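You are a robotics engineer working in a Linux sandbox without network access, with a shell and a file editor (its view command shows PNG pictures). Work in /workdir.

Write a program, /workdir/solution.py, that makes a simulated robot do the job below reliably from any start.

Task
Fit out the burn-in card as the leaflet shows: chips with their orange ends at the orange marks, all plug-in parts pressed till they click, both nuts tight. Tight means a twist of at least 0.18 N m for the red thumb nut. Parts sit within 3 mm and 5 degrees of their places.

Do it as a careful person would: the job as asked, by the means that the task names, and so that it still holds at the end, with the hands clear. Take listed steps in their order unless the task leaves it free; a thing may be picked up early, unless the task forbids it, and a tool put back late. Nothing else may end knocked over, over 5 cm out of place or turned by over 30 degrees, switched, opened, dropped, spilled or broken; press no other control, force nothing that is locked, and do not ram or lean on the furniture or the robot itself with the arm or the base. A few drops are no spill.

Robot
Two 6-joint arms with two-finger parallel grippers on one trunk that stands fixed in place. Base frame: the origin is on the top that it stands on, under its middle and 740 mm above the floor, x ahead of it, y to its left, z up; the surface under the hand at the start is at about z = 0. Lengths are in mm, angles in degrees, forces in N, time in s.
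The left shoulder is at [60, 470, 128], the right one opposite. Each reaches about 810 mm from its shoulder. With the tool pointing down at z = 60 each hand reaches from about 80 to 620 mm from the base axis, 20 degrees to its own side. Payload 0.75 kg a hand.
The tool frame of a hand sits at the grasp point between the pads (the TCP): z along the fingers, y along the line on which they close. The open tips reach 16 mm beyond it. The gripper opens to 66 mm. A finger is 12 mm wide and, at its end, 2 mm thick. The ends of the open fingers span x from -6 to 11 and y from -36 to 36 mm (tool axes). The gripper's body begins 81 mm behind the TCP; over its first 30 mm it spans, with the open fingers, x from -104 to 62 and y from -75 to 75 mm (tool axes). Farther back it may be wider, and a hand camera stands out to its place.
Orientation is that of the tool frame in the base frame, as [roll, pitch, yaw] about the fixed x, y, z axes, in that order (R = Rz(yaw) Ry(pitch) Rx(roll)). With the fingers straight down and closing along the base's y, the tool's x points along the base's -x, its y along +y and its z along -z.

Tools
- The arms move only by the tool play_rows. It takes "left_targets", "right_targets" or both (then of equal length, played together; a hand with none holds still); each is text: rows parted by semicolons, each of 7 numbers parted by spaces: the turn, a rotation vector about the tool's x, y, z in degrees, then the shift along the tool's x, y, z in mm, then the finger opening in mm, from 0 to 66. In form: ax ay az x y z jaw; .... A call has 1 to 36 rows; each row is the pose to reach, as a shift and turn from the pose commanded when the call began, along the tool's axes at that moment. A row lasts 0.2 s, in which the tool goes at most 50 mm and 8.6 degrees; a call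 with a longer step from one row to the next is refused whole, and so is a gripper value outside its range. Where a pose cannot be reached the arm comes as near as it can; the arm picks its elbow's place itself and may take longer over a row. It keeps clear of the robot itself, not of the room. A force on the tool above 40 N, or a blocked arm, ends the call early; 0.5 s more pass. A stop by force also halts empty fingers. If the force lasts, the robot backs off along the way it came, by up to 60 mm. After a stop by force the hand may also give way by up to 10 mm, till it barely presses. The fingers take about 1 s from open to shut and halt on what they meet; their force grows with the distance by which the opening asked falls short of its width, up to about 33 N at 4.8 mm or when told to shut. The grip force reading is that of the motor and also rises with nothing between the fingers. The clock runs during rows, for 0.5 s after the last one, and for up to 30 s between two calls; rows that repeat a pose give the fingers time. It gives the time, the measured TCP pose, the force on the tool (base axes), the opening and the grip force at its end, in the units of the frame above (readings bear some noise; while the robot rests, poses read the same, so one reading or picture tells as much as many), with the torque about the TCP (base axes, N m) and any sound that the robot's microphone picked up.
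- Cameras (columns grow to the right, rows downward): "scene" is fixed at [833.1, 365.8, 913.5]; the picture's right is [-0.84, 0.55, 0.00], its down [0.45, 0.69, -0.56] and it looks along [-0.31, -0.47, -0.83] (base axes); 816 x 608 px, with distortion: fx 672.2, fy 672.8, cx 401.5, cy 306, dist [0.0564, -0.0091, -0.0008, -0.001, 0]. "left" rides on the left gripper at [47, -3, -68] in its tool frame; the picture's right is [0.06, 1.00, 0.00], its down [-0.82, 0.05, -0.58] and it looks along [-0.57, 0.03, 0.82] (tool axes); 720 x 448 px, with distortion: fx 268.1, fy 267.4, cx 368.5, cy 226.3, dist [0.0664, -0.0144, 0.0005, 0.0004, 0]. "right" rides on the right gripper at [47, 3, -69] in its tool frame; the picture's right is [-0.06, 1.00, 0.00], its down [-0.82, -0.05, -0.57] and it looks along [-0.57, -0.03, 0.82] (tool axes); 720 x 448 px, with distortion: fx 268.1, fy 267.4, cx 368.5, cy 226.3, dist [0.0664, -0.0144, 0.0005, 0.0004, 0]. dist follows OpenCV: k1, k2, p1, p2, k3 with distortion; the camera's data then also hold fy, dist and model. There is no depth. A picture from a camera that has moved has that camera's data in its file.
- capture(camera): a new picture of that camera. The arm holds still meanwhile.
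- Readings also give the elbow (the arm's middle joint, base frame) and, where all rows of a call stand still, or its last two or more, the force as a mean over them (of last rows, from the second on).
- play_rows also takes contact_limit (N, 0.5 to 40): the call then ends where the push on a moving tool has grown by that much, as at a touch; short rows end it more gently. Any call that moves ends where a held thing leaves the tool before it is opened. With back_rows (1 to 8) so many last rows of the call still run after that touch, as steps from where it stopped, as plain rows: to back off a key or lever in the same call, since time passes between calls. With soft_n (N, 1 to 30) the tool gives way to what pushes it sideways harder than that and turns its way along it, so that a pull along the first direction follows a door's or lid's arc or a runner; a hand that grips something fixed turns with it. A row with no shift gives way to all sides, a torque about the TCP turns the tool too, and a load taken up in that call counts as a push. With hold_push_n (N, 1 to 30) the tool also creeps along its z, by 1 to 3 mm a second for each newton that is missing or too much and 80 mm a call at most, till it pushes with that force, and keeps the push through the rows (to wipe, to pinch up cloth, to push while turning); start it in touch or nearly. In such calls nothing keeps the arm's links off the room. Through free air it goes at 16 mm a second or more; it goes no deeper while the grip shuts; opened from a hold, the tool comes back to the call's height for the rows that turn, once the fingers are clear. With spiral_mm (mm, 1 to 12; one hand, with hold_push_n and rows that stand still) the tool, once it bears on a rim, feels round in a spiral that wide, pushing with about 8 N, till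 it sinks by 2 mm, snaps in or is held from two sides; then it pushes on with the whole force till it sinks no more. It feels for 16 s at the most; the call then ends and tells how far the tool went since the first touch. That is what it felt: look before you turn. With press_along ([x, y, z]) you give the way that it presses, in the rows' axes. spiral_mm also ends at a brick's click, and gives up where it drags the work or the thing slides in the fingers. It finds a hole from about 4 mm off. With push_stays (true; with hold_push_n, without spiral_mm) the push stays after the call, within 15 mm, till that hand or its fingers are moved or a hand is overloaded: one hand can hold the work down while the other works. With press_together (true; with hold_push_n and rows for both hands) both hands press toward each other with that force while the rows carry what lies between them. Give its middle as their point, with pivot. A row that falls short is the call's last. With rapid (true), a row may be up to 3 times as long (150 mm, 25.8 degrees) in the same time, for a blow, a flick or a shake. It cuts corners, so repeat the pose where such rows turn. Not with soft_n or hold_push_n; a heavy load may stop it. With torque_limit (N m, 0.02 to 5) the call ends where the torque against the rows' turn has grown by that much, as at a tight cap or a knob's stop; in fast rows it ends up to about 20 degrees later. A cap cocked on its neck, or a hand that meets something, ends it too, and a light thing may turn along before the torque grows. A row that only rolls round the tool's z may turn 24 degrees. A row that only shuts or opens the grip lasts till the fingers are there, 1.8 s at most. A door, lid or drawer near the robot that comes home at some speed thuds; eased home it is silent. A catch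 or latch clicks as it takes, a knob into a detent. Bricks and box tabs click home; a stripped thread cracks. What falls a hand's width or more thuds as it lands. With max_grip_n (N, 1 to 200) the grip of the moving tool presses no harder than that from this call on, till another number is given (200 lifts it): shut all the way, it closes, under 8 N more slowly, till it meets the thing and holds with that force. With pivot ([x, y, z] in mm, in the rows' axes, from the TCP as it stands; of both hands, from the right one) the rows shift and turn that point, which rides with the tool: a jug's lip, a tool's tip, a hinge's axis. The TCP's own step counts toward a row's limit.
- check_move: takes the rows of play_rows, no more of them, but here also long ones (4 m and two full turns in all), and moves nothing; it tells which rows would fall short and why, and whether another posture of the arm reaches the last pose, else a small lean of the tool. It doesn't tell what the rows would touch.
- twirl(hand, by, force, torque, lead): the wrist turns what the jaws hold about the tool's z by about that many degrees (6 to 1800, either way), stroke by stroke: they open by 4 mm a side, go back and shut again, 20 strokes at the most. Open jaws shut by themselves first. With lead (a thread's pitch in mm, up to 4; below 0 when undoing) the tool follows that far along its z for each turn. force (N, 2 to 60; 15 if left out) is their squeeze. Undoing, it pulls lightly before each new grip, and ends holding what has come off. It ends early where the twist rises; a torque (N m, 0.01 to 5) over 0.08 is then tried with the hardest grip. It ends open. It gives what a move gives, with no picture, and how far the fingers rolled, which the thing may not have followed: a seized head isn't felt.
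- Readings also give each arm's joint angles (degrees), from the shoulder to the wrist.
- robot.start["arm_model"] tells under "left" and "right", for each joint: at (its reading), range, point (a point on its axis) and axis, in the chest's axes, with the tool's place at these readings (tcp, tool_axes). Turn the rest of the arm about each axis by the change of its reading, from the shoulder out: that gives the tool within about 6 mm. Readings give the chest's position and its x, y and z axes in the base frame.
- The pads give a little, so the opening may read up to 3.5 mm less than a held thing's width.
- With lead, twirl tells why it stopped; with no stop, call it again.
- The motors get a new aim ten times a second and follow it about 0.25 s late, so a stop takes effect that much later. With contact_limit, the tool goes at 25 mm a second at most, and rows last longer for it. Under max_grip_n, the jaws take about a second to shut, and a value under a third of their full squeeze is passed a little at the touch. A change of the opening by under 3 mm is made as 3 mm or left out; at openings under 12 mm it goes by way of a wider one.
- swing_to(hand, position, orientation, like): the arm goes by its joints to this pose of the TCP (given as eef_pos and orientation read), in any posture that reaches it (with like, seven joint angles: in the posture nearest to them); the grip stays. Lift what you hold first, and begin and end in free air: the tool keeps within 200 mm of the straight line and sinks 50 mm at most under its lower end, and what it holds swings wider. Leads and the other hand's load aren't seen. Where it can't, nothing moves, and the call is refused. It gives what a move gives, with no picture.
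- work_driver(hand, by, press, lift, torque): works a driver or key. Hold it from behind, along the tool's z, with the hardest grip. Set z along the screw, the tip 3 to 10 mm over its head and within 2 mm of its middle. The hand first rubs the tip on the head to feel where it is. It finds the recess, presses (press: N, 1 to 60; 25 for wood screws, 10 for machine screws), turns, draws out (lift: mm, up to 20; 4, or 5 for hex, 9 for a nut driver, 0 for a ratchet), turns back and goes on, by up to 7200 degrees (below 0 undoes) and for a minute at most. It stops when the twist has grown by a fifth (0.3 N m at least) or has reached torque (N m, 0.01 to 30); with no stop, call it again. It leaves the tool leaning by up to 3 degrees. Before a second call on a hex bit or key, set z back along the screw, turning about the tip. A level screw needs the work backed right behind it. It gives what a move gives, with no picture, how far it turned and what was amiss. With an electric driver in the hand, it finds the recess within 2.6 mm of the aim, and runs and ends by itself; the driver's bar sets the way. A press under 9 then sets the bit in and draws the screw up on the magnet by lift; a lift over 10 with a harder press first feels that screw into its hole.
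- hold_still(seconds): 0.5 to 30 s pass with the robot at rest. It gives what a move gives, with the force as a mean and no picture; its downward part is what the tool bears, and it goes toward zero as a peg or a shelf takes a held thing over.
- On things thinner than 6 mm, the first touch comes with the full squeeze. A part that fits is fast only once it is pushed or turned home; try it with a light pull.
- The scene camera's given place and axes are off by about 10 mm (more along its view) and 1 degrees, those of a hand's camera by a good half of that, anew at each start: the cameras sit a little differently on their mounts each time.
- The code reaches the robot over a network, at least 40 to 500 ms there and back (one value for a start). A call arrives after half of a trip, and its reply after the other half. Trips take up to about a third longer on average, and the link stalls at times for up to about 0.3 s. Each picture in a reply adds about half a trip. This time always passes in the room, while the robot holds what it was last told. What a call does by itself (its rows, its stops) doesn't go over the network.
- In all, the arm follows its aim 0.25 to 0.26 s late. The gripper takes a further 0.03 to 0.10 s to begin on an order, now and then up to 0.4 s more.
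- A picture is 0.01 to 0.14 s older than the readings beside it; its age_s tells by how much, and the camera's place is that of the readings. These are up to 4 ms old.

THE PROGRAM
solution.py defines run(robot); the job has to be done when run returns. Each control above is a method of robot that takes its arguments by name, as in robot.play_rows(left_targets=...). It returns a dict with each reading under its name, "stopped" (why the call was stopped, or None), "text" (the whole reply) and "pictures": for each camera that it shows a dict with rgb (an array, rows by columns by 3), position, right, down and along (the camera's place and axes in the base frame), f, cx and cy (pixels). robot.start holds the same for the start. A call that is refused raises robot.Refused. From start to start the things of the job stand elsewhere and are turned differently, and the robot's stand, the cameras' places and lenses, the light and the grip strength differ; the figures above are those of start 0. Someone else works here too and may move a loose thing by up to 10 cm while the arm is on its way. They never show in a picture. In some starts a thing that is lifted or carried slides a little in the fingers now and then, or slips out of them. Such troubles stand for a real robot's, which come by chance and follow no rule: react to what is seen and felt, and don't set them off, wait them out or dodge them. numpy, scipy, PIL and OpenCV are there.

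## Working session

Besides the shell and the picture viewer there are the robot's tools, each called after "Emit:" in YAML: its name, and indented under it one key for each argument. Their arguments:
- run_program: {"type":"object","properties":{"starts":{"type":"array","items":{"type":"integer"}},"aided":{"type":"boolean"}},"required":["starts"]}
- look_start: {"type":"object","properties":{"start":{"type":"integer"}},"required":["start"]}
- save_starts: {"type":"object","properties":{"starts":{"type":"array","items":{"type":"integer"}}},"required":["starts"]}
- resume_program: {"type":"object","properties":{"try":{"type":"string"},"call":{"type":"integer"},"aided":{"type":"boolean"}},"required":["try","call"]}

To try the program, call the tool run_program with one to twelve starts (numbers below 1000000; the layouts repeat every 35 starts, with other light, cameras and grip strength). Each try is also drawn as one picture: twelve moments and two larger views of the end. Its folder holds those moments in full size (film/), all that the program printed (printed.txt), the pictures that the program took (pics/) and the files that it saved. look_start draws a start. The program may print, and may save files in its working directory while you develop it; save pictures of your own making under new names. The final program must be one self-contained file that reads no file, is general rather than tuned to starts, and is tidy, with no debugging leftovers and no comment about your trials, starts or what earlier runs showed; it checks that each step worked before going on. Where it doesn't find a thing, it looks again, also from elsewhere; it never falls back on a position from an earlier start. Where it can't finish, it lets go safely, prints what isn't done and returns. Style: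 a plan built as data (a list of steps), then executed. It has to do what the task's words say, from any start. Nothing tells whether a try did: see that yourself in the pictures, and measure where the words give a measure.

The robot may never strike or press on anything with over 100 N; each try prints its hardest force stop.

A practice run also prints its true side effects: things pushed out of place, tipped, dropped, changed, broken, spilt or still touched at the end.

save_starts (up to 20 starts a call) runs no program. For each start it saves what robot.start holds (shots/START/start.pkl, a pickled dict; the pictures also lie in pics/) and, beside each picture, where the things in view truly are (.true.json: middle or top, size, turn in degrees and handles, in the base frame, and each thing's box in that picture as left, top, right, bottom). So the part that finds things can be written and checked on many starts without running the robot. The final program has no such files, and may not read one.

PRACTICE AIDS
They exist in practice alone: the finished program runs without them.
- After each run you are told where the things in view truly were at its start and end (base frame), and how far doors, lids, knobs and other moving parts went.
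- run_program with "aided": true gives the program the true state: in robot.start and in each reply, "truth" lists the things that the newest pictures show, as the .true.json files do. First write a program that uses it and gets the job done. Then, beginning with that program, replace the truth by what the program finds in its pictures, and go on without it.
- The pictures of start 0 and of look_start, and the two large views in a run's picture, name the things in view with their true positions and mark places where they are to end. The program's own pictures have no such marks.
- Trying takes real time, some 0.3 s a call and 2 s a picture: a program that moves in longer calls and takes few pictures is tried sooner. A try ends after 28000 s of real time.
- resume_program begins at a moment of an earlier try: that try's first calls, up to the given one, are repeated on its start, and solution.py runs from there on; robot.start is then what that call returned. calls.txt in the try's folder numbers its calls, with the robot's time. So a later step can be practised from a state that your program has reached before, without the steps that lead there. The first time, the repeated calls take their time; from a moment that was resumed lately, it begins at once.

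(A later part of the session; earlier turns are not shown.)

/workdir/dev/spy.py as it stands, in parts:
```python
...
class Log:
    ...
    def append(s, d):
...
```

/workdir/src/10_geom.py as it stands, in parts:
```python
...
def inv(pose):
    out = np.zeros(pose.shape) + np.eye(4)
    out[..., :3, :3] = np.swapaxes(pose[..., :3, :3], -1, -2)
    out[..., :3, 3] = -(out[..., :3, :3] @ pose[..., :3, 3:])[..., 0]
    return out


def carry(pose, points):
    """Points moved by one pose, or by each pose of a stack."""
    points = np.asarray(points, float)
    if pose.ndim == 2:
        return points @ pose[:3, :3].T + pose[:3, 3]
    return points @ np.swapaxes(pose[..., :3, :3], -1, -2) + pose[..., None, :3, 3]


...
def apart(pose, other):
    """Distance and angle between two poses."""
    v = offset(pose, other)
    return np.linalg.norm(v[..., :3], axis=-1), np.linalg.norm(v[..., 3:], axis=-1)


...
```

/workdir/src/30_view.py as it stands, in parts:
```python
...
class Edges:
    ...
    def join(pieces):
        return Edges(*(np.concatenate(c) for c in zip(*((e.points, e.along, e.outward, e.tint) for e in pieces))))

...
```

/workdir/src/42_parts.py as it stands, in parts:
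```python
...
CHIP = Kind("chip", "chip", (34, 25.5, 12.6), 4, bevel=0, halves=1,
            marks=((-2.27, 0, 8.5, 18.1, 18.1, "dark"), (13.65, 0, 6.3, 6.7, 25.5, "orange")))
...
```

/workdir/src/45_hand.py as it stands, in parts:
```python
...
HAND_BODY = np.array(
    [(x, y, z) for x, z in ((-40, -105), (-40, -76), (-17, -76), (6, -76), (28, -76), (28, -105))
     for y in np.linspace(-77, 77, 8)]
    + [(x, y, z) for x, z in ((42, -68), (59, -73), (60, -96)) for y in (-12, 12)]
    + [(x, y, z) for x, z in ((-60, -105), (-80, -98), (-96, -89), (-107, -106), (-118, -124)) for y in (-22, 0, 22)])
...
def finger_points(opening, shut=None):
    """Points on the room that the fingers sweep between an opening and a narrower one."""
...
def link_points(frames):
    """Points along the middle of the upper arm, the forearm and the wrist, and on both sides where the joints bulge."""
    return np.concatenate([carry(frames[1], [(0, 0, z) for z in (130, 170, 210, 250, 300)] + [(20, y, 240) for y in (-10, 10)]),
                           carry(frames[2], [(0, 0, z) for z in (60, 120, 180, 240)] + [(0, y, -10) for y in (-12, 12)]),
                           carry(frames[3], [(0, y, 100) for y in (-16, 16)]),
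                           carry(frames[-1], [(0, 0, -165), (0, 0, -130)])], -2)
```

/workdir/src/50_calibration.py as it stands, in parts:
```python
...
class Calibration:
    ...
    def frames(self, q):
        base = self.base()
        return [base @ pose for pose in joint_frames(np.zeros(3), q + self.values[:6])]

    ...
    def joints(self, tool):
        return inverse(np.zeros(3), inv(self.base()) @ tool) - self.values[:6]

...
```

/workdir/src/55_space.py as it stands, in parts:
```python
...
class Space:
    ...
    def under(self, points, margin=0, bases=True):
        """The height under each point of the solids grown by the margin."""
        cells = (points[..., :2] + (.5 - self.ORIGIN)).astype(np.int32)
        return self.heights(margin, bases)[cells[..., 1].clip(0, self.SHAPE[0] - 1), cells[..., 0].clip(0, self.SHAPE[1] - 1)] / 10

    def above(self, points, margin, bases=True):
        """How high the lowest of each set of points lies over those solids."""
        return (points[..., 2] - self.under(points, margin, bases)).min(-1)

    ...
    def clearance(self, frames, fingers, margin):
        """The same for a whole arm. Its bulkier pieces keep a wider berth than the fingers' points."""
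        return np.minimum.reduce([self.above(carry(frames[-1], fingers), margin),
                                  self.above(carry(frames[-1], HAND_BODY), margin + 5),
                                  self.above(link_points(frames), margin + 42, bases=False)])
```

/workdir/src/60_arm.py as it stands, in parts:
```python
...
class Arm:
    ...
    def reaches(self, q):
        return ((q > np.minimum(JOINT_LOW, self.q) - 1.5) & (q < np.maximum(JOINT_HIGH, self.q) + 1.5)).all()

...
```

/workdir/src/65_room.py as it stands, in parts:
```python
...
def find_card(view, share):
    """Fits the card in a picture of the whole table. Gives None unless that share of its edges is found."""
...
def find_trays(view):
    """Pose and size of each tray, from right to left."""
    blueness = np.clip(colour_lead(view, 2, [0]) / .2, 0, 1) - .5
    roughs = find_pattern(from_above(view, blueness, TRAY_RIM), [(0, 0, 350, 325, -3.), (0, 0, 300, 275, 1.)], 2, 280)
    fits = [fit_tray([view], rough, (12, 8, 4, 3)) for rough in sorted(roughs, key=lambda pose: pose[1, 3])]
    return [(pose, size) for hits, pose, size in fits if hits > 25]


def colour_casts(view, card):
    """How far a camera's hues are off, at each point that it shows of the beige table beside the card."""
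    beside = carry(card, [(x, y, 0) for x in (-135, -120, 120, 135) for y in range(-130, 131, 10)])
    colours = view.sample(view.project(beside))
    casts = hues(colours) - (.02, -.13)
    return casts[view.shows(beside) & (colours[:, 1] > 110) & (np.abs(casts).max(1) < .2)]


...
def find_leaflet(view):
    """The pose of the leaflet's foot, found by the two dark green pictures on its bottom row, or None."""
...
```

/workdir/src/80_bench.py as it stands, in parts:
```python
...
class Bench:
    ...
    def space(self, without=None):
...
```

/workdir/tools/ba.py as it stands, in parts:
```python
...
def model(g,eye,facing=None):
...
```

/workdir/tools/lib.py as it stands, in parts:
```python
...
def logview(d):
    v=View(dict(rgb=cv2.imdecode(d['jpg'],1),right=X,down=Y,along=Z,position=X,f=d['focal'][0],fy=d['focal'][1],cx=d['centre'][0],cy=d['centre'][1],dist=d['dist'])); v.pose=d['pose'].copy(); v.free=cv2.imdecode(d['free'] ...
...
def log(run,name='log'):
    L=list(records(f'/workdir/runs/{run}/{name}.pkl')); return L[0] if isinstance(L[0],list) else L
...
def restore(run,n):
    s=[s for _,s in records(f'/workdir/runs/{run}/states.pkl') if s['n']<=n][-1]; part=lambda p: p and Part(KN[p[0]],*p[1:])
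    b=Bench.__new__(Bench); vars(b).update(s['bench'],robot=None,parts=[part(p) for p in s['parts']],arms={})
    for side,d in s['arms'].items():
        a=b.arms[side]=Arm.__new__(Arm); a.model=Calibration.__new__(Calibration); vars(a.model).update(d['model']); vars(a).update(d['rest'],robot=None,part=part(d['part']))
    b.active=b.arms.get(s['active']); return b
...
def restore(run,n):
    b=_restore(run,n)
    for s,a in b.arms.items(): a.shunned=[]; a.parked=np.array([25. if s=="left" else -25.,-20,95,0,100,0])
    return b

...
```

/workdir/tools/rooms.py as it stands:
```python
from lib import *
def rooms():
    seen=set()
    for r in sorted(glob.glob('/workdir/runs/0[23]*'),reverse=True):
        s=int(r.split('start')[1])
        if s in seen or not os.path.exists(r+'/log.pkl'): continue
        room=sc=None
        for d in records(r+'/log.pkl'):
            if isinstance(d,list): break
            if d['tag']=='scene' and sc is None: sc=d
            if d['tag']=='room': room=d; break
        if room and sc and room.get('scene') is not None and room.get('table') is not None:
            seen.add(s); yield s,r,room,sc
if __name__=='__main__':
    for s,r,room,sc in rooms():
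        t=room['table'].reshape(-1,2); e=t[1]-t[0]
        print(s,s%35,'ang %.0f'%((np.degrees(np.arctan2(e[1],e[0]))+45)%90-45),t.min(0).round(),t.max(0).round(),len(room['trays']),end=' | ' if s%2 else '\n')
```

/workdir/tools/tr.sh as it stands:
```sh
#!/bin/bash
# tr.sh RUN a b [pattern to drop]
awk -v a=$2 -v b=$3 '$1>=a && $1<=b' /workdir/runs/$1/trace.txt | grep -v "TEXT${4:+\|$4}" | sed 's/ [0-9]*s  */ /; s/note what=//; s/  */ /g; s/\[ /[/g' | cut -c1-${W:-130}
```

```bash
cd /workdir/tools; cat > stress.py <<'EOF'
from rooms import *
for k,(s,r,room,sc) in enumerate(rooms()):
    if k%3: continue
    v=logview(sc); v.pose=room['scene']; c=np.median(colour_casts(v,room['card']),0); out=[]
    for want in ((.14,-.08),(-.12,.11),(.11,.09),(-.09,-.06)):
        g=np.exp([want[0]-c[0],0,want[1]-c[1]]); w=logview(dict(sc,cast=(0,0))); w.rgb=np.clip(w.rgb*g,0,255).astype(np.uint8); w.smooth=cv2.GaussianBlur(w.rgb.astype(np.float32),(0,0),.7)
        f=find_card(w,.55); w.pose=room['scene']; l=find_leaflet(w); t=find_trays(w)
        out.append('%s %s %s'%('NOCARD' if f is None else '%.2f'%f.share,'NOLEAF' if l is None else '%.0f'%apart(l,room['leaflet'])[0],[round(min(apart(p,q)[0] for q,_ in room['trays'])) for p,_ in t]))
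    print(s,' | '.join(out),flush=True)
EOF
(python stress.py > /tmp/stress.txt 2>&1 &) ; W=190 ./tr.sh 032_start154 100 260 "card \[\|stance\|label" | head -70; cat ../src/87_fitting.py
```

```text
102 hold [-0.1 0. 0.5 -0.4 2. -0.1] [0. 0. 0.5 -0.4 -1.9 -0.2] [(60, 71), (61, 69)]
103 line hop=(0, 0) error=[0.5 0.2 3. 0.7 -0. 0.1]
107 touch below=1.0 error=[1.4 -0.9 -1. 0.4 0.1 -0.1]
109 hold [-0.1 0. 0.3 -0.6 3.1 -0.1] [-0.1 0. 0.2 -0.5 3.5 0. ] [(62, 71), (63, 71)]
109 touch below=5.0 corner=4.5 error=[0.1 0.4 -5. 0.4 0.2 0. ] clicked=True
109 pressed left=0.5 clicked=True
112 == chip at U2
116 refit chip n2 m0.87 tilt1 [638.1 -354.7 14. ] moved 0
116 move chip [638.2 -354.8 14.3] z [-0. 0. 1.] right w34 [0. 0. 2.] 0>0 c1.0 final
132 pick error=[-1.4 0.1 0.2 0.5 -0. -0. ] depth=6.7
136 hold [-0.3 0.4 0.7 0.3 2. -0.3] [-0. 0.4 0.6 0.5 -2. 0.1] [(58, 71), (61, 70)]
136 MISHAP the chip has slid too far in the fingers
136 == recover
140 hold [-0.3 0.3 0.7 0.4 2. -0.3] [-0.1 0.4 0.7 0.3 -2. 0. ] [(57, 71), (55, 69)]
142 hold [-0.3 0.3 1. 0.5 1.7 -0.1] [-0.3 0.3 1. 0.4 1.5 -0.1] [(65, 71), (64, 71)]
152 down error=[1.4 1.1 -1.5 0.2 -0.4 -0.1] left=-1.5
155 == chip at U2
157 refit chip n1 m0.42 tilt3 [370.8 -86.4 4.1] moved 3
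159 refit chip n2 m0.43 tilt4 [372.5 -86.1 4. ] moved 3
164 refit chip n3 m0.59 tilt1 [371. -85.3 5.9] moved 1
164 move chip [371. -85.3 6.3] z [0. -0. 1.] right w25 [3. 0. 2.] 0>0 c0.9 final
174 pick error=[-1. -1.4 -0.6 0.3 0.4 -0.7] depth=6.7
178 hold [1. 0.2 -1.8 0.1 0.8 -0.6] [1.1 0.2 -1.8 0.1 1.1 -0.6] [(48, 67), (50, 68)]
178 MISHAP the chip has slid too far in the fingers
178 == recover
182 hold [1.3 0.3 -2. 0.1 1.3 -0.7] [0.9 0.2 -1.5 0.3 0.7 -0.3] [(49, 68), (42, 67)]
184 hold [1.3 0.3 -2. 0.1 1.3 -0.8] [0.6 0.3 -1.6 0.1 -1.2 -0.5] [(45, 68), (40, 64)]
190 down error=[-0.1 0.3 -0.5 0. 0. -0.1] left=-0.5
193 == chip at U2
195 refit chip n1 m0.60 tilt1 [369.3 -85.2 5.4] moved 1
200 refit chip n2 m0.68 tilt1 [369.4 -86. 7.1] moved 2
200 move chip [369.4 -86. 6.3] z [-0. -0. 1.] right w25 [3. 0. 2.] 0>0 c2.1 final
209 pick error=[-0.5 -1. 0.1 0.1 -0.2 -0.2] depth=6.6
213 hold [0. 0.2 -1. 0. 0.6 -0.4] [0.1 0.2 -1. 0. 0.7 -0.4] [(50, 68), (50, 68)]
213 MISHAP the chip has slid too far in the fingers
213 == recover
217 hold [0.1 0.2 -1.1 0. 0.8 -0.4] [0. 0.2 -1. 0.1 0.6 -0.2] [(49, 68), (45, 68)]
219 hold [-0.3 0.2 -0.4 0. -0. -0.4] [-0.6 0.2 -0.1 0.3 -0.5 -0.2] [(48, 68), (50, 67)]
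226 down error=[0.1 -0.6 -1.6 -0.3 -0. 0. ] left=-1.7
229 == chip at U2
231 refit chip n1 m0.25 tilt4 [371.6 -83.5 0.8] moved 7
236 refit chip n2 m0.59 tilt2 [369.5 -87.7 6.1] moved 1
238 refit chip n3 m0.59 tilt2 [369.5 -87.8 6.2] moved 0
238 move chip [369.5 -87.8 6.3] z [-0. 0. 1.] right w34 [0. -3. 2.] 0>0 c0.8 final
253 pick error=[1.3 0.9 -0.8 0.1 -0.1 0. ] depth=6.6
257 hold [0.2 0. 0.2 -0.2 1.2 -0. ] [0.4 0. 0.4 -0.3 -1.9 -0.1] [(62, 71), (59, 70)]
260 hold [0.3 0. 0.1 -0.4 1.4 -0.2] [0.4 0. 0.1 -0.3 -2.1 -0.2] [(63, 71), (63, 70)]


# ---------------------------------------------------------------- fitting parts to the card

GAP = 3.5  # how far over a rim or a stud a part is lined up
HOPS = ((0, 0), (0, 0), (1, 0), (-1, 0), (0, .9), (0, -.9), (1, .9), (-1, -.9), (1, -.9), (-1, .9), (2, 0), (-2, 0))
SEATED = (1.5, 1.5, .7, .5, .5, 2)  # how far a part that has been set in its place is likely to be off
HELD_PUSHES = (14, 18, 21, 24)
LEANS = (3, 3.3, 3.7), (4.3, 4.3)  # the degrees that pass from one look at a part to the next: at first, and after a mishap
BARE_PUSHES = ((12, 18, 24, 30), (12, 20, 38), (12, 20, 48))  # three tries, as a stop by force may cut one short


def line_up(bench, arm, card, seat, rim):
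    """Holds the part just over a rim that lies that high above its seat. Gives the card's pose as it was last seen."""
    for tries in range(5):
        view, before = arm.capture(), arm.tool
        sight_hold(bench, arm, view)
        card, q = sight_card(bench, arm, view, card), arm.model.joints(bench.card @ seat @ inv(arm.hold))
        if not (arm.reaches(q) and bench.space().clearance(arm.model.frames(q), finger_points(arm.width), 0) > -2.5):
            raise Mishap(f"the {arm.part.kind.name} has slid too far in the fingers")
        arm.approach(shift(0, 0, rim) @ card @ seat @ inv(arm.hold), foot_of(arm), GAP)
        if apart(before, arm.tool)[0] < 4 + tries:
            return card
    raise Mishap(f"the {arm.part.kind.name} does not line up with its place")


def proud(arm, place):
    """How far the held part's highest corner is from being down at a place."""
    return (arm.part.kind.solid(arm.tool @ arm.hold) - arm.part.kind.solid(place))[:, 2].max()


def entries(bench, arm, seat, rim, push=0):
    """Lowers the held part past a rim, feeling for the way in. Yields its place whenever it seems to have entered."""
    card, depth = bench.card, 4 if push else np.clip(rim - 4, 6, 11)
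    bring(bench, arm, card @ seat, rim + 22)
    for along, across in HOPS:
        card = line_up(bench, arm, card, seat, rim)
        place, tool, foot = card @ seat, card @ seat @ inv(arm.hold), foot_of(arm)
        floor, sideways = carry(tool, foot)[2], unit(tool[:3, 1] * (1, 1, 0))
        tool = shift(across * sideways + along * np.cross(sideways, Z) + rim * Z) @ tool
        arm.trim(tool, foot, turning=min(2, arm.part.kind.size[0] / 57))
        LOG.append(dict(tag="line", hop=(along, across), error=offset(tool @ shift(foot), arm.tool @ shift(foot))))
        arm.lower(floor + rim - depth, foot)
        touch, aim = arm.height(foot) - floor, arm.aim
        LOG.append(dict(tag="touch", below=rim - touch, error=offset(tool @ shift(foot), arm.tool @ shift(foot))))
        if touch > rim + 5:
            arm.part.oriented = False
            bench.lost.append(place[:3, 3])
            raise Mishap(f"the {arm.part.kind.name} meets something over its place")
        if push:
            arm.press(arm.tool, push, foot)
        sight_hold(bench, arm, arm.capture())
        LOG.append(dict(tag="touch", below=rim - arm.height(foot) + floor, corner=rim - proud(arm, place), error=offset(tool @ shift(foot), arm.tool @ shift(foot)), clicked=arm.clicked))
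        if arm.clicked or proud(arm, place) < rim - (.7 if push else min(.45 * depth, 3.5)):
            yield place
        arm.ease(aim, rest=0)
        arm.hang(floor + rim + GAP, foot)


def press_home(arm, point, pushes):
    """Presses harder and harder, till a click is heard, the tool strays, or the force is too much for the arm."""
    contact = arm.tool
    with contextlib.suppress(Mishap):
        for force in pushes:
            if arm.clicked or arm.part and np.linalg.norm(arm.force) > 35:
                break
            arm.press(contact, force, point, 3 if arm.part else 1)
            strayed = carry(arm.tool, point) - carry(contact, point)
            LOG.append(dict(tag="press", force=force, strayed=strayed, read=arm.force, clicked=arm.clicked))
            if np.linalg.norm(strayed[:2]) > 1.8 or strayed[2] < -8:
                break


def likeliest_near(view, kind, pose):
    """The pose that fits best of those around a measured one, since the dark rim of a socket can pass for a part's foot."""
    starts = shift(6 * np.array([X, -X, Y, -Y])) @ pose
    fits = [fit_edges([view], kind.edges, pose, SEATED, (2, 2), least=4.)] + [fit_part([view], kind, start, SEATED, (4, 3, 2)) for start in starts]
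    return max(fits, key=lambda fit: fit.hits * (agreement(view, kind, fit.pose) or 0)).pose


def sight_seat(bench, arm, view, part, seat):
    """Measures a part on the card. Gives how it is nudged off its seat, or None where it is not there."""
    card = sight_card(bench, arm, view, bench.card)
    part.pose = card @ inv(bench.card) @ part.pose
    seen = measure(bench, part, view, SEATED)
    if seen is not None and part.kind is SINK:
        seen = likeliest_near(bench.unobstructed(view, part), SINK, seen)
    part.pose = bench.card @ inv(card) @ (part.pose if seen is None else seen)
    LOG.append(dict(tag="off", error=None if seen is None else offset(card @ seat, seen)))
    return None if seen is None else offset(card @ seat, seen)


def is_small(off, kind):
    """Whether a part that is nudged off its seat by so much is still in place, and down at every corner."""
    highest = off[2] + np.radians(np.linalg.norm(off[3:5])) * kind.size[0] / 2
    return np.linalg.norm(off[:3]) < 2.5 and np.linalg.norm(off[3:5 + (kind is not NUT)]) < 4 and highest < 2.8


def sits_right(bench, part, seat, views):
    """Whether most pictures show a part to sit right, beginning with any that is given. If not, it counts as loose."""
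    verdicts = []
    while verdicts.count(False) < 3:
        if verdicts or not views:
            look_anew(bench, part.pose[:3, 3], 150, views)
        part.pose = bench.card @ seat
        off = sight_seat(bench, bench.active, views[-1], part, seat)
        verdicts.append(off is not None and is_small(off, part.kind))
        if np.mean(verdicts) > .5:
            return True
    bench.unfit(part)
    return False


def poise(bench, part, grasps, care, gape=GAPE):
    """Brings an open hand over a part on the card, for the best of some grasps. Gives the arm, that grasp, and the card as seen."""
    arms = list(bench.arms.values())
    costs = np.array([hold_costs(arm, bench.space(part), part.pose[None], grasps, care, gape=gape)[0] for arm in arms])
    if np.isinf(costs).all():
        raise Mishap(f"no hand can get at the {part.kind.name}")
    which, how = np.unravel_index(costs.argmin(), costs.shape)
    arm = bench.use(arms[which].side)
    arm.travel(arm.model.joints(shift(0, 0, HOVER) @ part.pose @ grasps.poses[how]), bench.space(), OPEN)
    return arm, how, sight_card(bench, arm, arm.capture(), bench.card)


def tamp(bench, part, seat):
    """Presses a part that stands in its socket with the shut fingertips. Tells whether it is home.

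    A click between two calls goes unheard, so a part that is fully down and bears the hardest push is home, too.
    """
    pokes = Grasps.pokes(part.kind)
    arm, how, card = poise(bench, part, pokes, 2.)
    tool, arm.clicked, down = card @ inv(bench.card) @ part.pose @ pokes.poses[how], False, False
    home = carry(tool, TIP)[2] - offset(bench.card @ seat, part.pose)[2]
    arm.grip(0)
    for pushes in BARE_PUSHES:
        arm.approach(tool, TIP, 6)
        arm.trim(tool, TIP, .5)
        left = arm.lower(home - 4, TIP) - 4
        LOG.append(dict(tag="note", what="tamp", over=left, lean=np.degrees(np.arccos(-tool[2, 2]))))
        if standing := -2 < left < 4.8:
            down |= abs(left) < 1.3
            press_home(arm, TIP, pushes)
        arm.relax()
        if arm.clicked or not standing:
            break
        arm.rise(12, 8)
        arm.regain_aim()
    with contextlib.suppress(Mishap):
        arm.rise(HOVER, 8)
    return arm.clicked or down


def found_in(bench, step):
    """The part that already stands in a step's place, the right way round; or None."""
    seats = bench.card @ step.seat @ step.kind.equals
    for part in loose_parts(bench, seats[0])[:1]:
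        if part.kind is step.kind and apart(part.pose, seats[0])[0] < 10 and inspect(bench, part):
            off = offset(seats, part.pose)
            if ((np.linalg.norm(off[:, :2], axis=1) < 2.5) & (np.linalg.norm(off[:, 3:], axis=1) < 6)).any():
                return part
    return None


def insert(bench, step):
    """Sets a part into its socket and presses it till it clicks, with bare fingertips if the grip does not manage."""
    arm, seat = fetch(bench, step.kind, step.seat)
    for place in entries(bench, arm, seat, step.rim, 10):
        press_home(arm, foot_of(arm), HELD_PUSHES)
        left = proud(arm, place)
        LOG.append(dict(tag="note", what="pressed", left=left, clicked=arm.clicked))
        if arm.clicked or left < min(4.5, step.rim - 1.5):
            if step.kind.slim and not (arm.clicked or bench.retrying()):
                break  # it may only seem to be in, and would then topple; a new grasp will tell
            part = let_go(bench, arm, shift(0, 0, 0 if arm.clicked else left) @ bench.card @ seat)
            if arm.clicked or tamp(bench, part, seat):
                return part
            part.oriented = False
            break
    raise Mishap(f"the {step.kind.name} does not click into {step.name}")


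def plug_in(bench, step):
    part = found_in(bench, step)
    if part is None or not tamp(bench, part, step.seat):
        part = insert(bench, step)
    part.pose, part.site, part.seat = bench.card @ step.seat, step.name, step.seat


def lean_of(pose):
    return np.degrees(np.arccos(min(pose[2, 2], 1)))


def sight_stance(bench, part):
    """The pose in the card's frame of a plugged-in part, which can lean about its foot. If it is not there, it counts as loose."""
    kind, lever, views, on_card = part.kind, np.eye(6), [], []
    lever[0, 4], lever[1, 3] = np.radians([-kind.foot, kind.foot])
    spread = lever @ np.diag([.8, .8, 1, 5, 5, 2]) ** 2 @ lever.T
    starts = nudge(part.seat, np.pad(steps_around(6, (1, 1, 0)), ((0, 0), (3, 0))) @ lever.T)

    def over_socket(eye):
        edges = kind.edges(eye)
        return edges.only(edges.points[:, 2] > kind.foot + 8)

    for count in range(4):
        look_anew(bench, part.pose[:3, 3], 135, views)
        card = sight_card(bench, bench.active, views[-1], bench.card)
        on_card.append(bench.unobstructed(views[-1], part))
        on_card[-1].pose = inv(card) @ views[-1].pose
        fit = best_fit(on_card[-2:], over_socket, starts, spread, (4, 3, 2, 2), 1, least=4., prior=part.seat)
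        LOG.append(dict(tag="note", what="stance", off=offset(part.seat, fit.pose), hits=fit.hits, seen=fit.seen))
        sure = fit.share > .6 if count else fit.share > .8 and lean_of(fit.pose) < 2
        if sure and fit.hits > 18 and offset(part.seat, fit.pose)[2] < 1.8:
            return fit.pose
    bench.unfit(part)
    raise Mishap(f"the {kind.name} is not in its socket")


def straighten(bench, part, stance):
    """Grips a part that leans in its socket, and moves the hand till it stands upright. Pads square it best by its leaning sides."""
    grasps, gape = Grasps.of(part.kind), GAPE - 2
    squaring = np.abs((part.seat @ grasps.poses)[:, :2, 1] @ unit(stance[:2, 2]))
    arm, how, card = poise(bench, part, Grasps(grasps.poses, grasps.widths, grasps.flaws - 2 * squaring), 1., gape)
    grasp, width = grasps.poses[how], grasps.widths[how]
    aside = carry(stance @ grasp, TIP) - carry(part.seat @ grasp, TIP)
    close_on(arm, part, card @ stance, card @ shift(aside * (1, 1, 0)) @ part.seat @ grasp, Z, width, gape)
    arm.press(card @ part.seat @ inv(centred(inv(arm.tool) @ card @ stance, grasp)), 15, TIP)
    LOG.append(dict(tag="note", what="straighten", side=arm.side, width=width, squaring=squaring[how], error=offset(card @ part.seat @ inv(centred(inv(card @ shift(aside * (1, 1, 0)) @ part.seat @ grasp) @ card @ stance, grasp)) @ shift(TIP), arm.tool @ shift(TIP))))
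    arm.relax()
    arm.grip(width + gape)
    arm.rise(HOVER, 8)


def set_upright(bench, step):
    """A part can click home leaning, or be brushed later."""
    part = bench.fitted(step.after)
    for allowed in LEANS[bench.retrying()]:
        stance = sight_stance(bench, part)
        if lean_of(stance) < allowed:
            return
        straighten(bench, part, stance)
    raise Mishap(f"the {part.kind.name} leans in its socket")


def lower_on(bench, step):
    """Lowers a part over what is to keep it in place, lets go, and sees that it sits right."""
    arm, seat = fetch(bench, step.kind, step.seat)
    for place in entries(bench, arm, seat, step.rim):
        foot, tool = foot_of(arm), place @ inv(arm.hold)
        if (left := arm.height(foot) - carry(tool, foot)[2]) > 10:
            descend(arm, tool, Z, left, foot)
        arm.lower(carry(tool, foot)[2] - 3, foot)
        LOG.append(dict(tag="note", what="laid", left=proud(arm, place), error=offset(place, arm.tool @ arm.hold)))
        if offset(place, arm.tool @ arm.hold)[2] < step.drop:
            part = let_go(bench, arm, bench.card @ seat)
            if sits_right(bench, part, seat, [arm.capture()]):
                return part
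            break
    bench.done.discard(step.after)
    raise Mishap(f"the {step.kind.name} does not go down at {step.name}")


def lay_on(bench, step):
    part = found_in(bench, step)
    if part is None or not sits_right(bench, part, step.seat, []):
        part = lower_on(bench, step)
    part.site, part.seat = step.name, step.seat


def check_sinks(bench, _):
    """Nothing holds the heat sinks down yet, and later they cannot be put right."""
    for part in [part for part in bench.parts if part.kind is SINK and part.site]:
        if not sits_right(bench, part, part.seat, []):
            raise Mishap("a heat sink has shifted")
```

```bash
cd /workdir/tools; grep -n "def reaches" -A6 ../src/60_arm.py; cat > a_.py <<'EOF'
from lib import *
run='032_start154'; L=log(run)
for n0,n in ((112,136),(155,178),(193,213),(229,257)):
    b=restore(run,n0); arm=b.arms['right']; h=[d for d in L if d['tag']=='hold' and d['n']==n][0]; m=[d for d in L if d['tag']=='move' and d['n']<n][-1]['move']
    part=min([p for p in b.parts if p.kind is CHIP and not p.site],key=lambda p:apart(p.pose,[d for d in L if d['tag']=='move' and d['n']<n][-1]['pose'])[0]); sp=b.space(part)
    for name,hold in (('plan',inv(m[1])),('was',h['was']),('hold',h['hold'])):
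        q=arm.model.joints(m[3]@inv(hold)); fr=arm.model.frames(q); fp=carry(fr[-1],finger_points(m[2]-2.5)); gap=fp[:,2]-sp.under(fp,0)
        print(n,name,q.round(),arm.reaches(q),'clear',sp.clearance(fr,finger_points(m[2]-2.5),0).round(1),carry(inv(b.card),fp[gap.argmin()]).round(1),'body',sp.above(carry(fr[-1],HAND_BODY),5).round(),'links',sp.above(link_points(fr),42,False).round())
EOF
python a_.py; cat /tmp/stress.txt
```

```text
120:    def reaches(self, q):
121-        return ((q > np.minimum(JOINT_LOW, self.q) - 1.5) & (q < np.maximum(JOINT_HIGH, self.q) + 1.5)).all()
122-
123-    def follow(self, path, speed, jaw=None):
124-        """Takes the joints along a path, each aim leading by the lag that friction causes."""
125-        if not (np.isfinite(path).all() and self.reaches(path[-1])):
126-            raise Mishap(f"the {self.side} arm cannot reach that far")
136 plan [ 47.  38.  68.  -3.  74. 138.] True clear 3.3 [-37.  -29.9  32.6] body 41.0 links 17.0
136 was [ 47.  38.  67.  -4.  75. 139.] True clear 3.5 [-36.9 -19.1  32.8] body 42.0 links 16.0
136 hold [ 48.  39.  65.  -5.  77. 140.] True clear -7.7 [-73.4 -18.6  33.2] body 46.0 links -8.0
178 plan [  47.   38.   67.   -3.   75. -131.] True clear 3.3 [-56.9 -38.8  32.6] body 80.0 links 16.0
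178 was [  48.   38.   67.   -4.   74. -131.] True clear 2.6 [-55.8 -38.8  31.9] body 80.0 links 16.0
178 hold [  47.   39.   66.   -3.   75. -131.] True clear -6.7 [-46.9 -11.1  30. ] body 77.0 links -7.0
213 plan [  47.   38.   67.   -3.   75. -131.] True clear 3.3 [-56.9 -38.8  32.6] body 80.0 links 16.0
213 was [  47.   39.   66.   -3.   75. -131.] True clear 3.3 [-46.1 -38.8  32.6] body 80.0 links 15.0
213 hold [  47.   39.   66.   -3.   76. -131.] True clear -7.3 [-46.  -11.   31.5] body 78.0 links -7.0
257 plan [ 47.  39.  67.  -3.  75. -41.] True clear 3.3 [-73.  -23.1  32.6] body 73.0 links 15.0
257 was [ 48.  39.  66.  -4.  75. -41.] True clear -6.3 [-73.  -22.8  31.8] body 72.0 links -6.0
257 hold [ 47.  38.  68.  -3.  74. -42.] True clear 2.6 [-73.  -32.4  31.9] body 72.0 links 17.0
170 0.96 0 [2, 1] | 0.88 0 [2, 1] | 0.96 0 [1, 1] | 0.94 0 [0, 0]
151 0.96 0 [1, 2] | 0.90 0 [2, 3] | 0.96 0 [0, 7] | 0.94 0 [0, 7]
```

```bash
cd /workdir/tools; grep -n "def link_points" -B2 -A16 ../src/*.py; grep -c leant ../runs/03*/trace.txt | grep -v ":0"; W=200 ./tr.sh 032_start138 1020 1045 "card \[\|stance\|label"; grep -n "STOP" ../runs/032_start161/trace.txt | grep -v "contact\|touch" | cut -c1-220 | head
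```

```text
../src/45_hand.py-67-
../src/45_hand.py-68-
../src/45_hand.py:69:def link_points(frames):
../src/45_hand.py-70-    """Points along the middle of the upper arm, the forearm and the wrist, and on both sides where the joints bulge."""
../src/45_hand.py-71-    return np.concatenate([carry(frames[1], [(0, 0, z) for z in (130, 170, 210, 250, 300)] + [(20, y, 240) for y in (-10, 10)]),
../src/45_hand.py-72-                           carry(frames[2], [(0, 0, z) for z in (60, 120, 180, 240)] + [(0, y, -10) for y in (-12, 12)]),
../src/45_hand.py-73-                           carry(frames[3], [(0, y, 100) for y in (-16, 16)]),
../src/45_hand.py-74-                           carry(frames[-1], [(0, 0, -165), (0, 0, -130)])], -2)
1022 pick error=[0.8 0.3 0.5 0.3 -0.5 -0.1] depth=16.9
1026 hold [0. 0.1 -0. 0.4 -0.5 0. ] [0. 0.1 -0. 0.4 -0.5 0. ] [(43, 43), (43, 43)]
1031 hold [0.1 0.2 -0.1 0.1 -0.3 -0.2] [0.1 0.2 -0.2 0.1 -0.4 -0.1] [(41, 43), (41, 43)]
1033 line hop=(0, 0) error=[0.5 0.1 2.2 0.2 -0.2 0.1]
1037 touch below=0.8 error=[0.9 0.6 -0.8 0.1 -0.2 0.1]
1039 hold [0.1 0.2 -0.1 0.1 -0.3 -0.2] [0.1 0.2 -0.1 0.2 -0.3 -0.2] [(42, 43), (41, 43)]
1039 touch below=0.8 corner=0.7 error=[0.8 0.6 -0.8 0.2 -0.2 0.1] clicked=False
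1040 STOP play_rows stopped in row 2 (right hand): the force on the tool passed its limit at 40 N (the readings are from after the stop); the commanded pose is now the measured one
1040 MISHAP the right arm was stopped: stopped in row 2 (right hand): the force on the tool passed its limit at 40 N (the readings are from after the stop); the commanded pose is now the measured one
1040 == recover
1044 hold [0.1 0.1 -0.1 0.2 0.4 -0.1] [0.1 0.1 -0.2 0.2 0.4 -0.1] [(41, 44), (41, 44)]
288:941 1594s STOP play_rows stopped in row 11 (left hand): the held thing left the tool; the commanded pose is now the measured one
384:1290 2239s STOP play_rows stopped in row 3 (right hand): the force on the tool passed its limit at 40 N (the readings are from after the stop); the commanded pose is now the measured one
389:1304 2263s STOP play_rows stopped in row 3 (right hand): the force on the tool passed its limit at 44 N (the readings are from after the stop); the commanded pose is now the measured one
394:1323 2297s STOP play_rows stopped in row 2 (right hand): the force on the tool passed its limit at 55 N (the readings are from after the stop); the commanded pose is now the measured one
```

```bash
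cd /workdir/tools; W=150 ./tr.sh 032_start161 1255 1380 "card \[\|label" | cut -c1-150; W=150 ./tr.sh 032_start161 930 945 "card \[\|label"; sed -n 50,266p ../src/60_arm.py
```

```text
1259 line hop=(0, 0) error=[0.2 -0. 0.8 0.3 -0.3 0.4]
1262 touch below=1.8 error=[0.2 0. -1.8 0.2 -0.2 0.1]
1264 hold [-0.7 0.1 0. 0.3 -1.8 -0.1] [-0.7 0.1 -0. 0.3 -2. -0.1] [(42, 45), (42, 45)]
1264 touch below=3.7 corner=3.2 error=[0.1 -0.2 -3.7 0.1 -0.2 0.3] clicked=False
1265 press force=14 strayed=[-0.1 -0. -3.3] read=[7.3 5.7 23.9] clicked=False
1266 press force=18 strayed=[-0. 0. -3.4] read=[-5.3 -4.7 26.5] clicked=False
1267 press force=21 strayed=[-0.1 0. -3.4] read=[-2.5 -2.4 31.2] clicked=False
1268 press force=24 strayed=[-0.1 0. -3.4] read=[-13.5 -9.4 30. ] clicked=False
1268 pressed left=0.7 clicked=False
1286 tamp over=0.9 lean=9.8
1287 press force=12 strayed=[0. -0.1 0. ] read=[6.6 3.9 20.1] clicked=False
1288 press force=18 strayed=[-0.1 -0.1 0. ] read=[6.8 4.8 26.1] clicked=False
1289 press force=24 strayed=[-0.1 -0.2 0. ] read=[5. 3.5 29.7] clicked=False
1290 STOP play_rows stopped in row 3 (right hand): the force on the tool passed its limit at 40 N (the readings are from after the stop); the commande
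1301 tamp over=0.7 lean=9.8
1302 press force=12 strayed=[-0.1 -0.1 -0. ] read=[2.5 1. 16.9] clicked=False
1303 press force=20 strayed=[-0.1 -0.1 -0. ] read=[5.8 4.8 27. ] clicked=False
1304 STOP play_rows stopped in row 3 (right hand): the force on the tool passed its limit at 44 N (the readings are from after the stop); the commande
1320 tamp over=0.7 lean=9.8
1321 press force=12 strayed=[-0.1 -0.1 0. ] read=[3.3 2.6 19.5] clicked=False
1322 press force=20 strayed=[-0.1 -0.2 0.1] read=[0.9 -0.3 25.5] clicked=False
1323 STOP play_rows stopped in row 2 (right hand): the force on the tool passed its limit at 55 N (the readings are from after the stop); the commande
1327 == check R2
1329 stance off=[0.4 0.6 -0.2 1.2 -1.3 -0.7] hits=39 seen=39
1329 == white load module at R3
1333 refit white n2 m1.00 tilt2 [401.3 -348.1 18.2] moved 1
1333 move white load module [401.3 -348.1 16.8] z [-0.9 0.4 -0. ] right w28 [-0. -3. -3.] 45>45 c3.0 [266. -400. 14.]
1352 pick error=[0.3 1.2 0.5 0.6 -0.5 0.2] depth=15.5
1356 hold [0.2 0.3 -0.2 0.2 0.4 -0.2] [0.2 0.3 -0.2 0.2 0.4 -0.2] [(22, 24), (22, 24)]
1364 down error=[-1.2 -0.2 -0.3 -0.6 0.7 -0.1] left=-0.2
1369 refit white n1 m0.30 tilt9 [263.8 -401. 14.7] moved 1
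1371 refit white n2 m0.50 tilt1 [265. -400.2 15.1] moved 1
1373 refit white n3 m0.47 tilt0 [265.1 -400.1 14.8] moved 1
1373 MISHAP the white load module is not where it was
1373 == recover
930 stroke width=28.2 turned=1277.6
939 axle error=[-0.2 0.6 -1.4]
941 STOP play_rows stopped in row 11 (left hand): the held thing left the tool; the commanded pose is now the measured one
941 stroke width=28.6 turned=1475.8
        self.force = np.array(reply[f"{self.side}_ft_force"])
        self.stopped = reply["stopped"]
        self.listen(reply)

    def listen(self, reply):
        """A part snaps as it goes home, and pops if it comes out again."""
        sounds = str(reply.get("heard"))
        if "snap" in sounds or "pop" in sounds:
            self.clicked = sounds.rfind("snap") > sounds.rfind("pop")

    def lag(self, q, rising):
        """How far the aim has to lead each joint. Raising the arm takes the more, the farther it reaches out."""
        load = np.sin(np.radians(np.cumsum(q[[1, 2, 4]]) + (11, 0, 0))) @ (.56, .3, .1)
        return np.where(rising, self.lags[1], self.lags[0]) - np.where(rising, .5, 2.9) * max(load, .1) * SHOULDER

    def learn_lag(self, steps):
        """Adapts to the lag that is left after a move through free air."""
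        surprise = (self.aim - self.q - self.lag(self.q, steps > 0)).clip(-.5, .5) * (np.abs(steps) > .02)
        self.lags[(steps > 0).astype(int), range(6)] += (.5 + .4 * SHOULDER) * surprise
        self.lags = self.lags.clip(self.LAGS - self.LEEWAY, self.LAGS + self.LEEWAY)

    def slack(self):
        """The aim at which the arm stays where it is and pushes on nothing."""
        return self.q + (self.lag(self.q, True) + self.lag(self.q, False)) / 2

    def regain_aim(self):
        """Rows count from the aim, so after a stop it is set outright. For free air only."""
        if not self.aim_known:
            aim = np.clip(self.aim, JOINT_LOW, JOINT_HIGH)
            pose = forward(self.shoulder, aim)
            self.read(self.robot.swing_to(
                hand=self.side, position=pose[:3, 3].tolist(), like=np.insert(aim * self.signs, 2, 0).tolist(),
                orientation=Rotation.from_matrix(pose[:3, :3]).as_euler("xyz", degrees=True).tolist()))
            self.aim, self.aim_known = aim, not self.stopped

    def play(self, aims, jaw=None, rest=0, **options):
        """Plays a row for each aim, with more put in where one would be too long, and rests for some rows."""
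        self.jaw = self.jaw if jaw is None else float(np.clip(jaw, 0, OPEN))
        aims = np.vstack([self.aim, aims, *[aims[-1]] * rest])
        poses = forward(self.shoulder, aims)
        distance, angle = apart(poses[:-1], poses[1:])
        steps = np.abs(np.diff(aims, axis=0))
        turning = np.where(steps[:, :5].any(1), angle / 8.4, steps[:, 5] / 23)  # a pure roll may be faster
        counts = np.ceil(np.maximum(distance / 49, turning)).astype(int).clip(1)
        aims = np.vstack([np.linspace(a, b, n + 1)[1:] for a, b, n in zip(aims, aims[1:], counts)])
        for chunk in np.split(aims, range(36, len(aims), 36)):
            moves = untwist(inv(forward(self.shoulder, self.aim)) @ forward(self.shoulder, chunk))
            rows = ";".join(" ".join(f"{v:.3f}" for v in (*move[3:], *move[:3], self.jaw)) for move in moves)
            self.read(self.robot.play_rows(**{f"{self.side}_targets": rows}, **options))
            self.aim = chunk[-1]
            if self.stopped:
                self.aim, self.aim_known = self.q, False
                raise Mishap(f"the {self.side} arm was stopped: {self.stopped}")

    def ease(self, aim, rows=2, rest=2):
        self.play(np.linspace(self.aim, aim, rows + 1)[1:], rest=rest)

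    def grip(self, jaw, squeeze=200):
        self.play([self.aim], jaw, max_grip_n=squeeze)

    def paced(self, path, speed):
        """Rows along a path of joint angles, `speed` mm a row at most, starting and ending gently."""
        distance, angle = apart(forward(self.shoulder, path[:-1]), forward(self.shoulder, path[1:]))
        effort = np.maximum.reduce([distance / speed, angle / min(8, speed / 2), np.abs(np.diff(path, axis=0)).max(1) / 10])
        done = np.concatenate([[0], np.cumsum(effort)])
        count = int(np.ceil(done[-1] + 1))
        pace = np.minimum(1, (np.minimum(np.arange(count), np.arange(count)[::-1]) + 1) / 2)
        marks = np.cumsum(pace) / pace.sum() * done[-1]
        return np.column_stack([np.interp(marks, done, column) for column in path.T])

    def reaches(self, q):
        return ((q > np.minimum(JOINT_LOW, self.q) - 1.5) & (q < np.maximum(JOINT_HIGH, self.q) + 1.5)).all()

    def follow(self, path, speed, jaw=None):
        """Takes the joints along a path, each aim leading by the lag that friction causes."""
        if not (np.isfinite(path).all() and self.reaches(path[-1])):
            raise Mishap(f"the {self.side} arm cannot reach that far")
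        rows = self.paced(np.vstack([self.q, path]), speed)
        steps, lag, aims = np.diff(np.vstack([self.q, rows]), axis=0), self.aim - self.q, []
        for row, step in zip(rows, steps):
            kept = lag.clip(self.lag(row, False) - .3, self.lag(row, True) + .3)
            lag = np.where(np.abs(step) < .02, kept, self.lag(row, step > 0))
            aims.append(row + lag)
        self.play(aims, jaw, rest=1)
        if (np.array(apart(self.tool, self.model.tool(rows[-1]))) > (22, 6)).any():
            self.aim, self.aim_known = self.slack(), False
            raise Mishap(f"the {self.side} arm did not get where it was sent")
        if (np.abs(self.aim - self.slack()) > self.DRIFT).any():
            self.aim, self.aim_known = self.slack(), False
            self.regain_aim()

    def glide(self, tool, speed):
        """Moves the tool in a straight line."""
        start = self.tool
        self.follow(self.model.joints(nudge(start, np.linspace(0, 1, 9)[1:, None] * offset(start, tool))), speed)

    def rise(self, height, speed=12.):
        """Lifts the tool: straight up where the arm can, else by the shoulder."""
        above = shift(0, 0, height) @ self.tool
        if within_limits(self.model.joints(above)):
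            self.glide(above, speed)
        else:
            self.follow([self.q + height / self.slopes(TIP)[2, 1] * SHOULDER], speed)

    def slopes(self, point):
        """The nudge of a point of the tool for one degree of each joint, as columns."""
        return offset(self.tool @ shift(point), self.model.tool(self.q + .01 * np.eye(6)) @ shift(point)).T / .01

    def step(self, steps, rows=2):
        """Moves some joints by small angles, and leaves the aims of the others as they are."""
        goal = self.q + steps
        self.ease(np.where(steps == 0, self.aim, goal + self.lag(goal, steps > 0)), rows)

    def trim(self, tool, point, tolerance=.25, turning=.6):
        """Sets the wrist so that lowering the shoulder will bring a point of the tool to where that pose has it.

        Wrist and shoulder are the joints that make small moves best. `turning` counts a degree of heading in mm.
        """
        weights = np.array([1, 1, 1, .15, .15, turning])
        for _ in range(5):
            slopes = weights[:, None] * self.slopes(point)
            error = weights * offset(self.tool @ shift(point), tool @ shift(point))
            steps = np.linalg.solve(slopes.T @ slopes + np.diag(self.RELUCTANCE ** 2), slopes.T @ error)
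            steps *= (np.abs(steps) * np.linalg.norm(slopes, axis=0) > tolerance) * (1 - SHOULDER)
            if not steps.any():
                break
            self.step(steps)
            self.learn_lag(steps)

    def height(self, point):
        return carry(self.tool, point)[2]

    def lower(self, height, point):
        """Lowers a point of the tool by the shoulder alone, to a height or till it is held up. Gives how far it stays above."""
        most = min(8, -.85 * self.slopes(point)[2, 1])  # close to its base, the arm is far stiffer
        owed = 0.  # after a stall it pushes on harder, since mere friction may have held it; after an overshoot, less
        while (drop := self.height(point) - height) > .9 and owed < min(most, drop ** 2):
            stage = drop / np.ceil(drop / most)
            lead = np.clip(stage + owed, .5, most + 1)
            self.step(lead / -self.slopes(point)[2, 1] * SHOULDER, 3)
            sunk = drop + height - self.height(point)
            owed = lead - sunk if sunk < stage / 3 else min(lead - sunk, 0)
        return drop

    def hang(self, height, point):
        """Brings a point of the tool to a height in free air: by the shoulder alone, and from above."""
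        for leeway in (.9, .9, 1.3, 1.7, 2.1, 2.5, 3, 4):
            drop = self.height(point) - height
            if -.3 - .7 * leeway < drop < leeway and self.aim[1] - self.q[1] > self.lag(self.q, True)[1] - .2:
                break
            drop -= 0 if 0 < drop < 3 else 1.2 if drop > 0 else 3
            steps = drop / -self.slopes(point)[2, 1] * SHOULDER
            self.step(steps, int(np.ceil(abs(drop) / 6)) + 1)
            self.learn_lag(steps)

    def approach(self, tool, point, height, jaw=None):
        """Sets the joints for a pose, except that the shoulder holds a point of the tool that high above it."""
        goal = self.model.joints(tool)
        for _ in range(3):
            if jaw in (None, self.jaw) and (np.abs(goal - self.q) < (.25, 90, .35, 2, 2, 2)).all():
                break
            steps = goal + (height + 8) / self.slopes(point)[2, 1] * SHOULDER - self.q
            self.follow([self.q + steps], 12., jaw)
            self.learn_lag(steps)
        self.hang(carry(tool, point)[2] + height, point)

    def press(self, tool, force, point, rows=3):
        """Pushes a point of the tool down with about that force, on the vertical through a pose."""
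        q = self.model.joints(shift(0, 0, self.height(point) - carry(tool, point)[2]) @ tool)
        slopes = self.slopes(point)
        torques = np.degrees(-force * slopes[2]) / 1000
        self.ease(q + self.lag(q, np.linalg.solve(slopes, -np.eye(6)[2]) > 0) + np.degrees(torques / self.STIFFNESS), rows)

    def relax(self):
        """Takes the push off the tool and leaves it where it is."""
        self.ease(self.slack(), 3, 0)

    def hand_points(self, jaw=None):
        if self.part:
            return np.vstack([finger_points(self.width), carry(self.hold, self.part.kind.rims.points), self.part.kind.solid(self.hold)])
        jaw = self.width if jaw is None else jaw
        return finger_points(max(jaw, self.width), min(jaw, self.width))

    def aversion(self, q):
        """What it costs to take postures like those that have failed."""
        return sum(1.2 * ramp(np.abs(q - failed).max(-1), 35, 15) for failed in self.shunned)

    def parks(self, q):
        return np.abs(q - self.parked).max() < 5

    def travel(self, goal, space, jaw=None, margin=14):
        """Goes to joint angles, with the shoulder raised as far as it takes to pass over everything; at need by a detour."""
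        if not self.reaches(goal):
            raise Mishap(f"the {self.side} arm cannot reach that far")
        straight, lifts, points = np.linspace(self.q, goal, 41), np.arange(0, 80, 2.), self.hand_points(jaw)
        raised = straight[:, None] - lifts[:, None] * SHOULDER
        frames = self.model.frames(raised)
        able = ((raised[..., 1] >= JOINT_LOW[1]) | (lifts == 0)) & (carry(frames[-1], points)[..., 2].min(-1) > CRUISE)
        able &= base_gap(raised) > min(15, *base_gap(straight[[0, -1]]) - 3)
        for berth in (margin, 6, 2):
            free = able & (space.clearance(frames, points, berth) > 0)
            if free.any(1).all():
                break
        else:
            if self.parks(self.q) or self.parks(goal):
                raise Mishap(f"there is no clear way for the {self.side} arm")
            self.travel(self.parked, space, jaw, margin)
            return self.travel(goal, space, jaw, margin)
        needed = lifts[free.argmax(1)]
        apart_by = np.abs(np.arange(41)[:, None] - np.arange(41)).clip(1) - 1
        lift = (needed - apart_by * np.abs(goal - self.q).max() / 60).max(1).clip(0)
        lift = np.minimum(lift, np.where(free, lifts, 0).max(1))
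        path = np.vstack([straight - lift[:, None] * SHOULDER, goal])
        if not self.aim_known:
            self.follow(np.linspace(self.q, path[0] - SHOULDER, 3), 20.)
            self.regain_aim()
        self.follow(np.vstack([np.linspace(a, b, 4)[1:] for a, b in zip([self.q, *path], path)]), 32. if self.part else 45., jaw)
```

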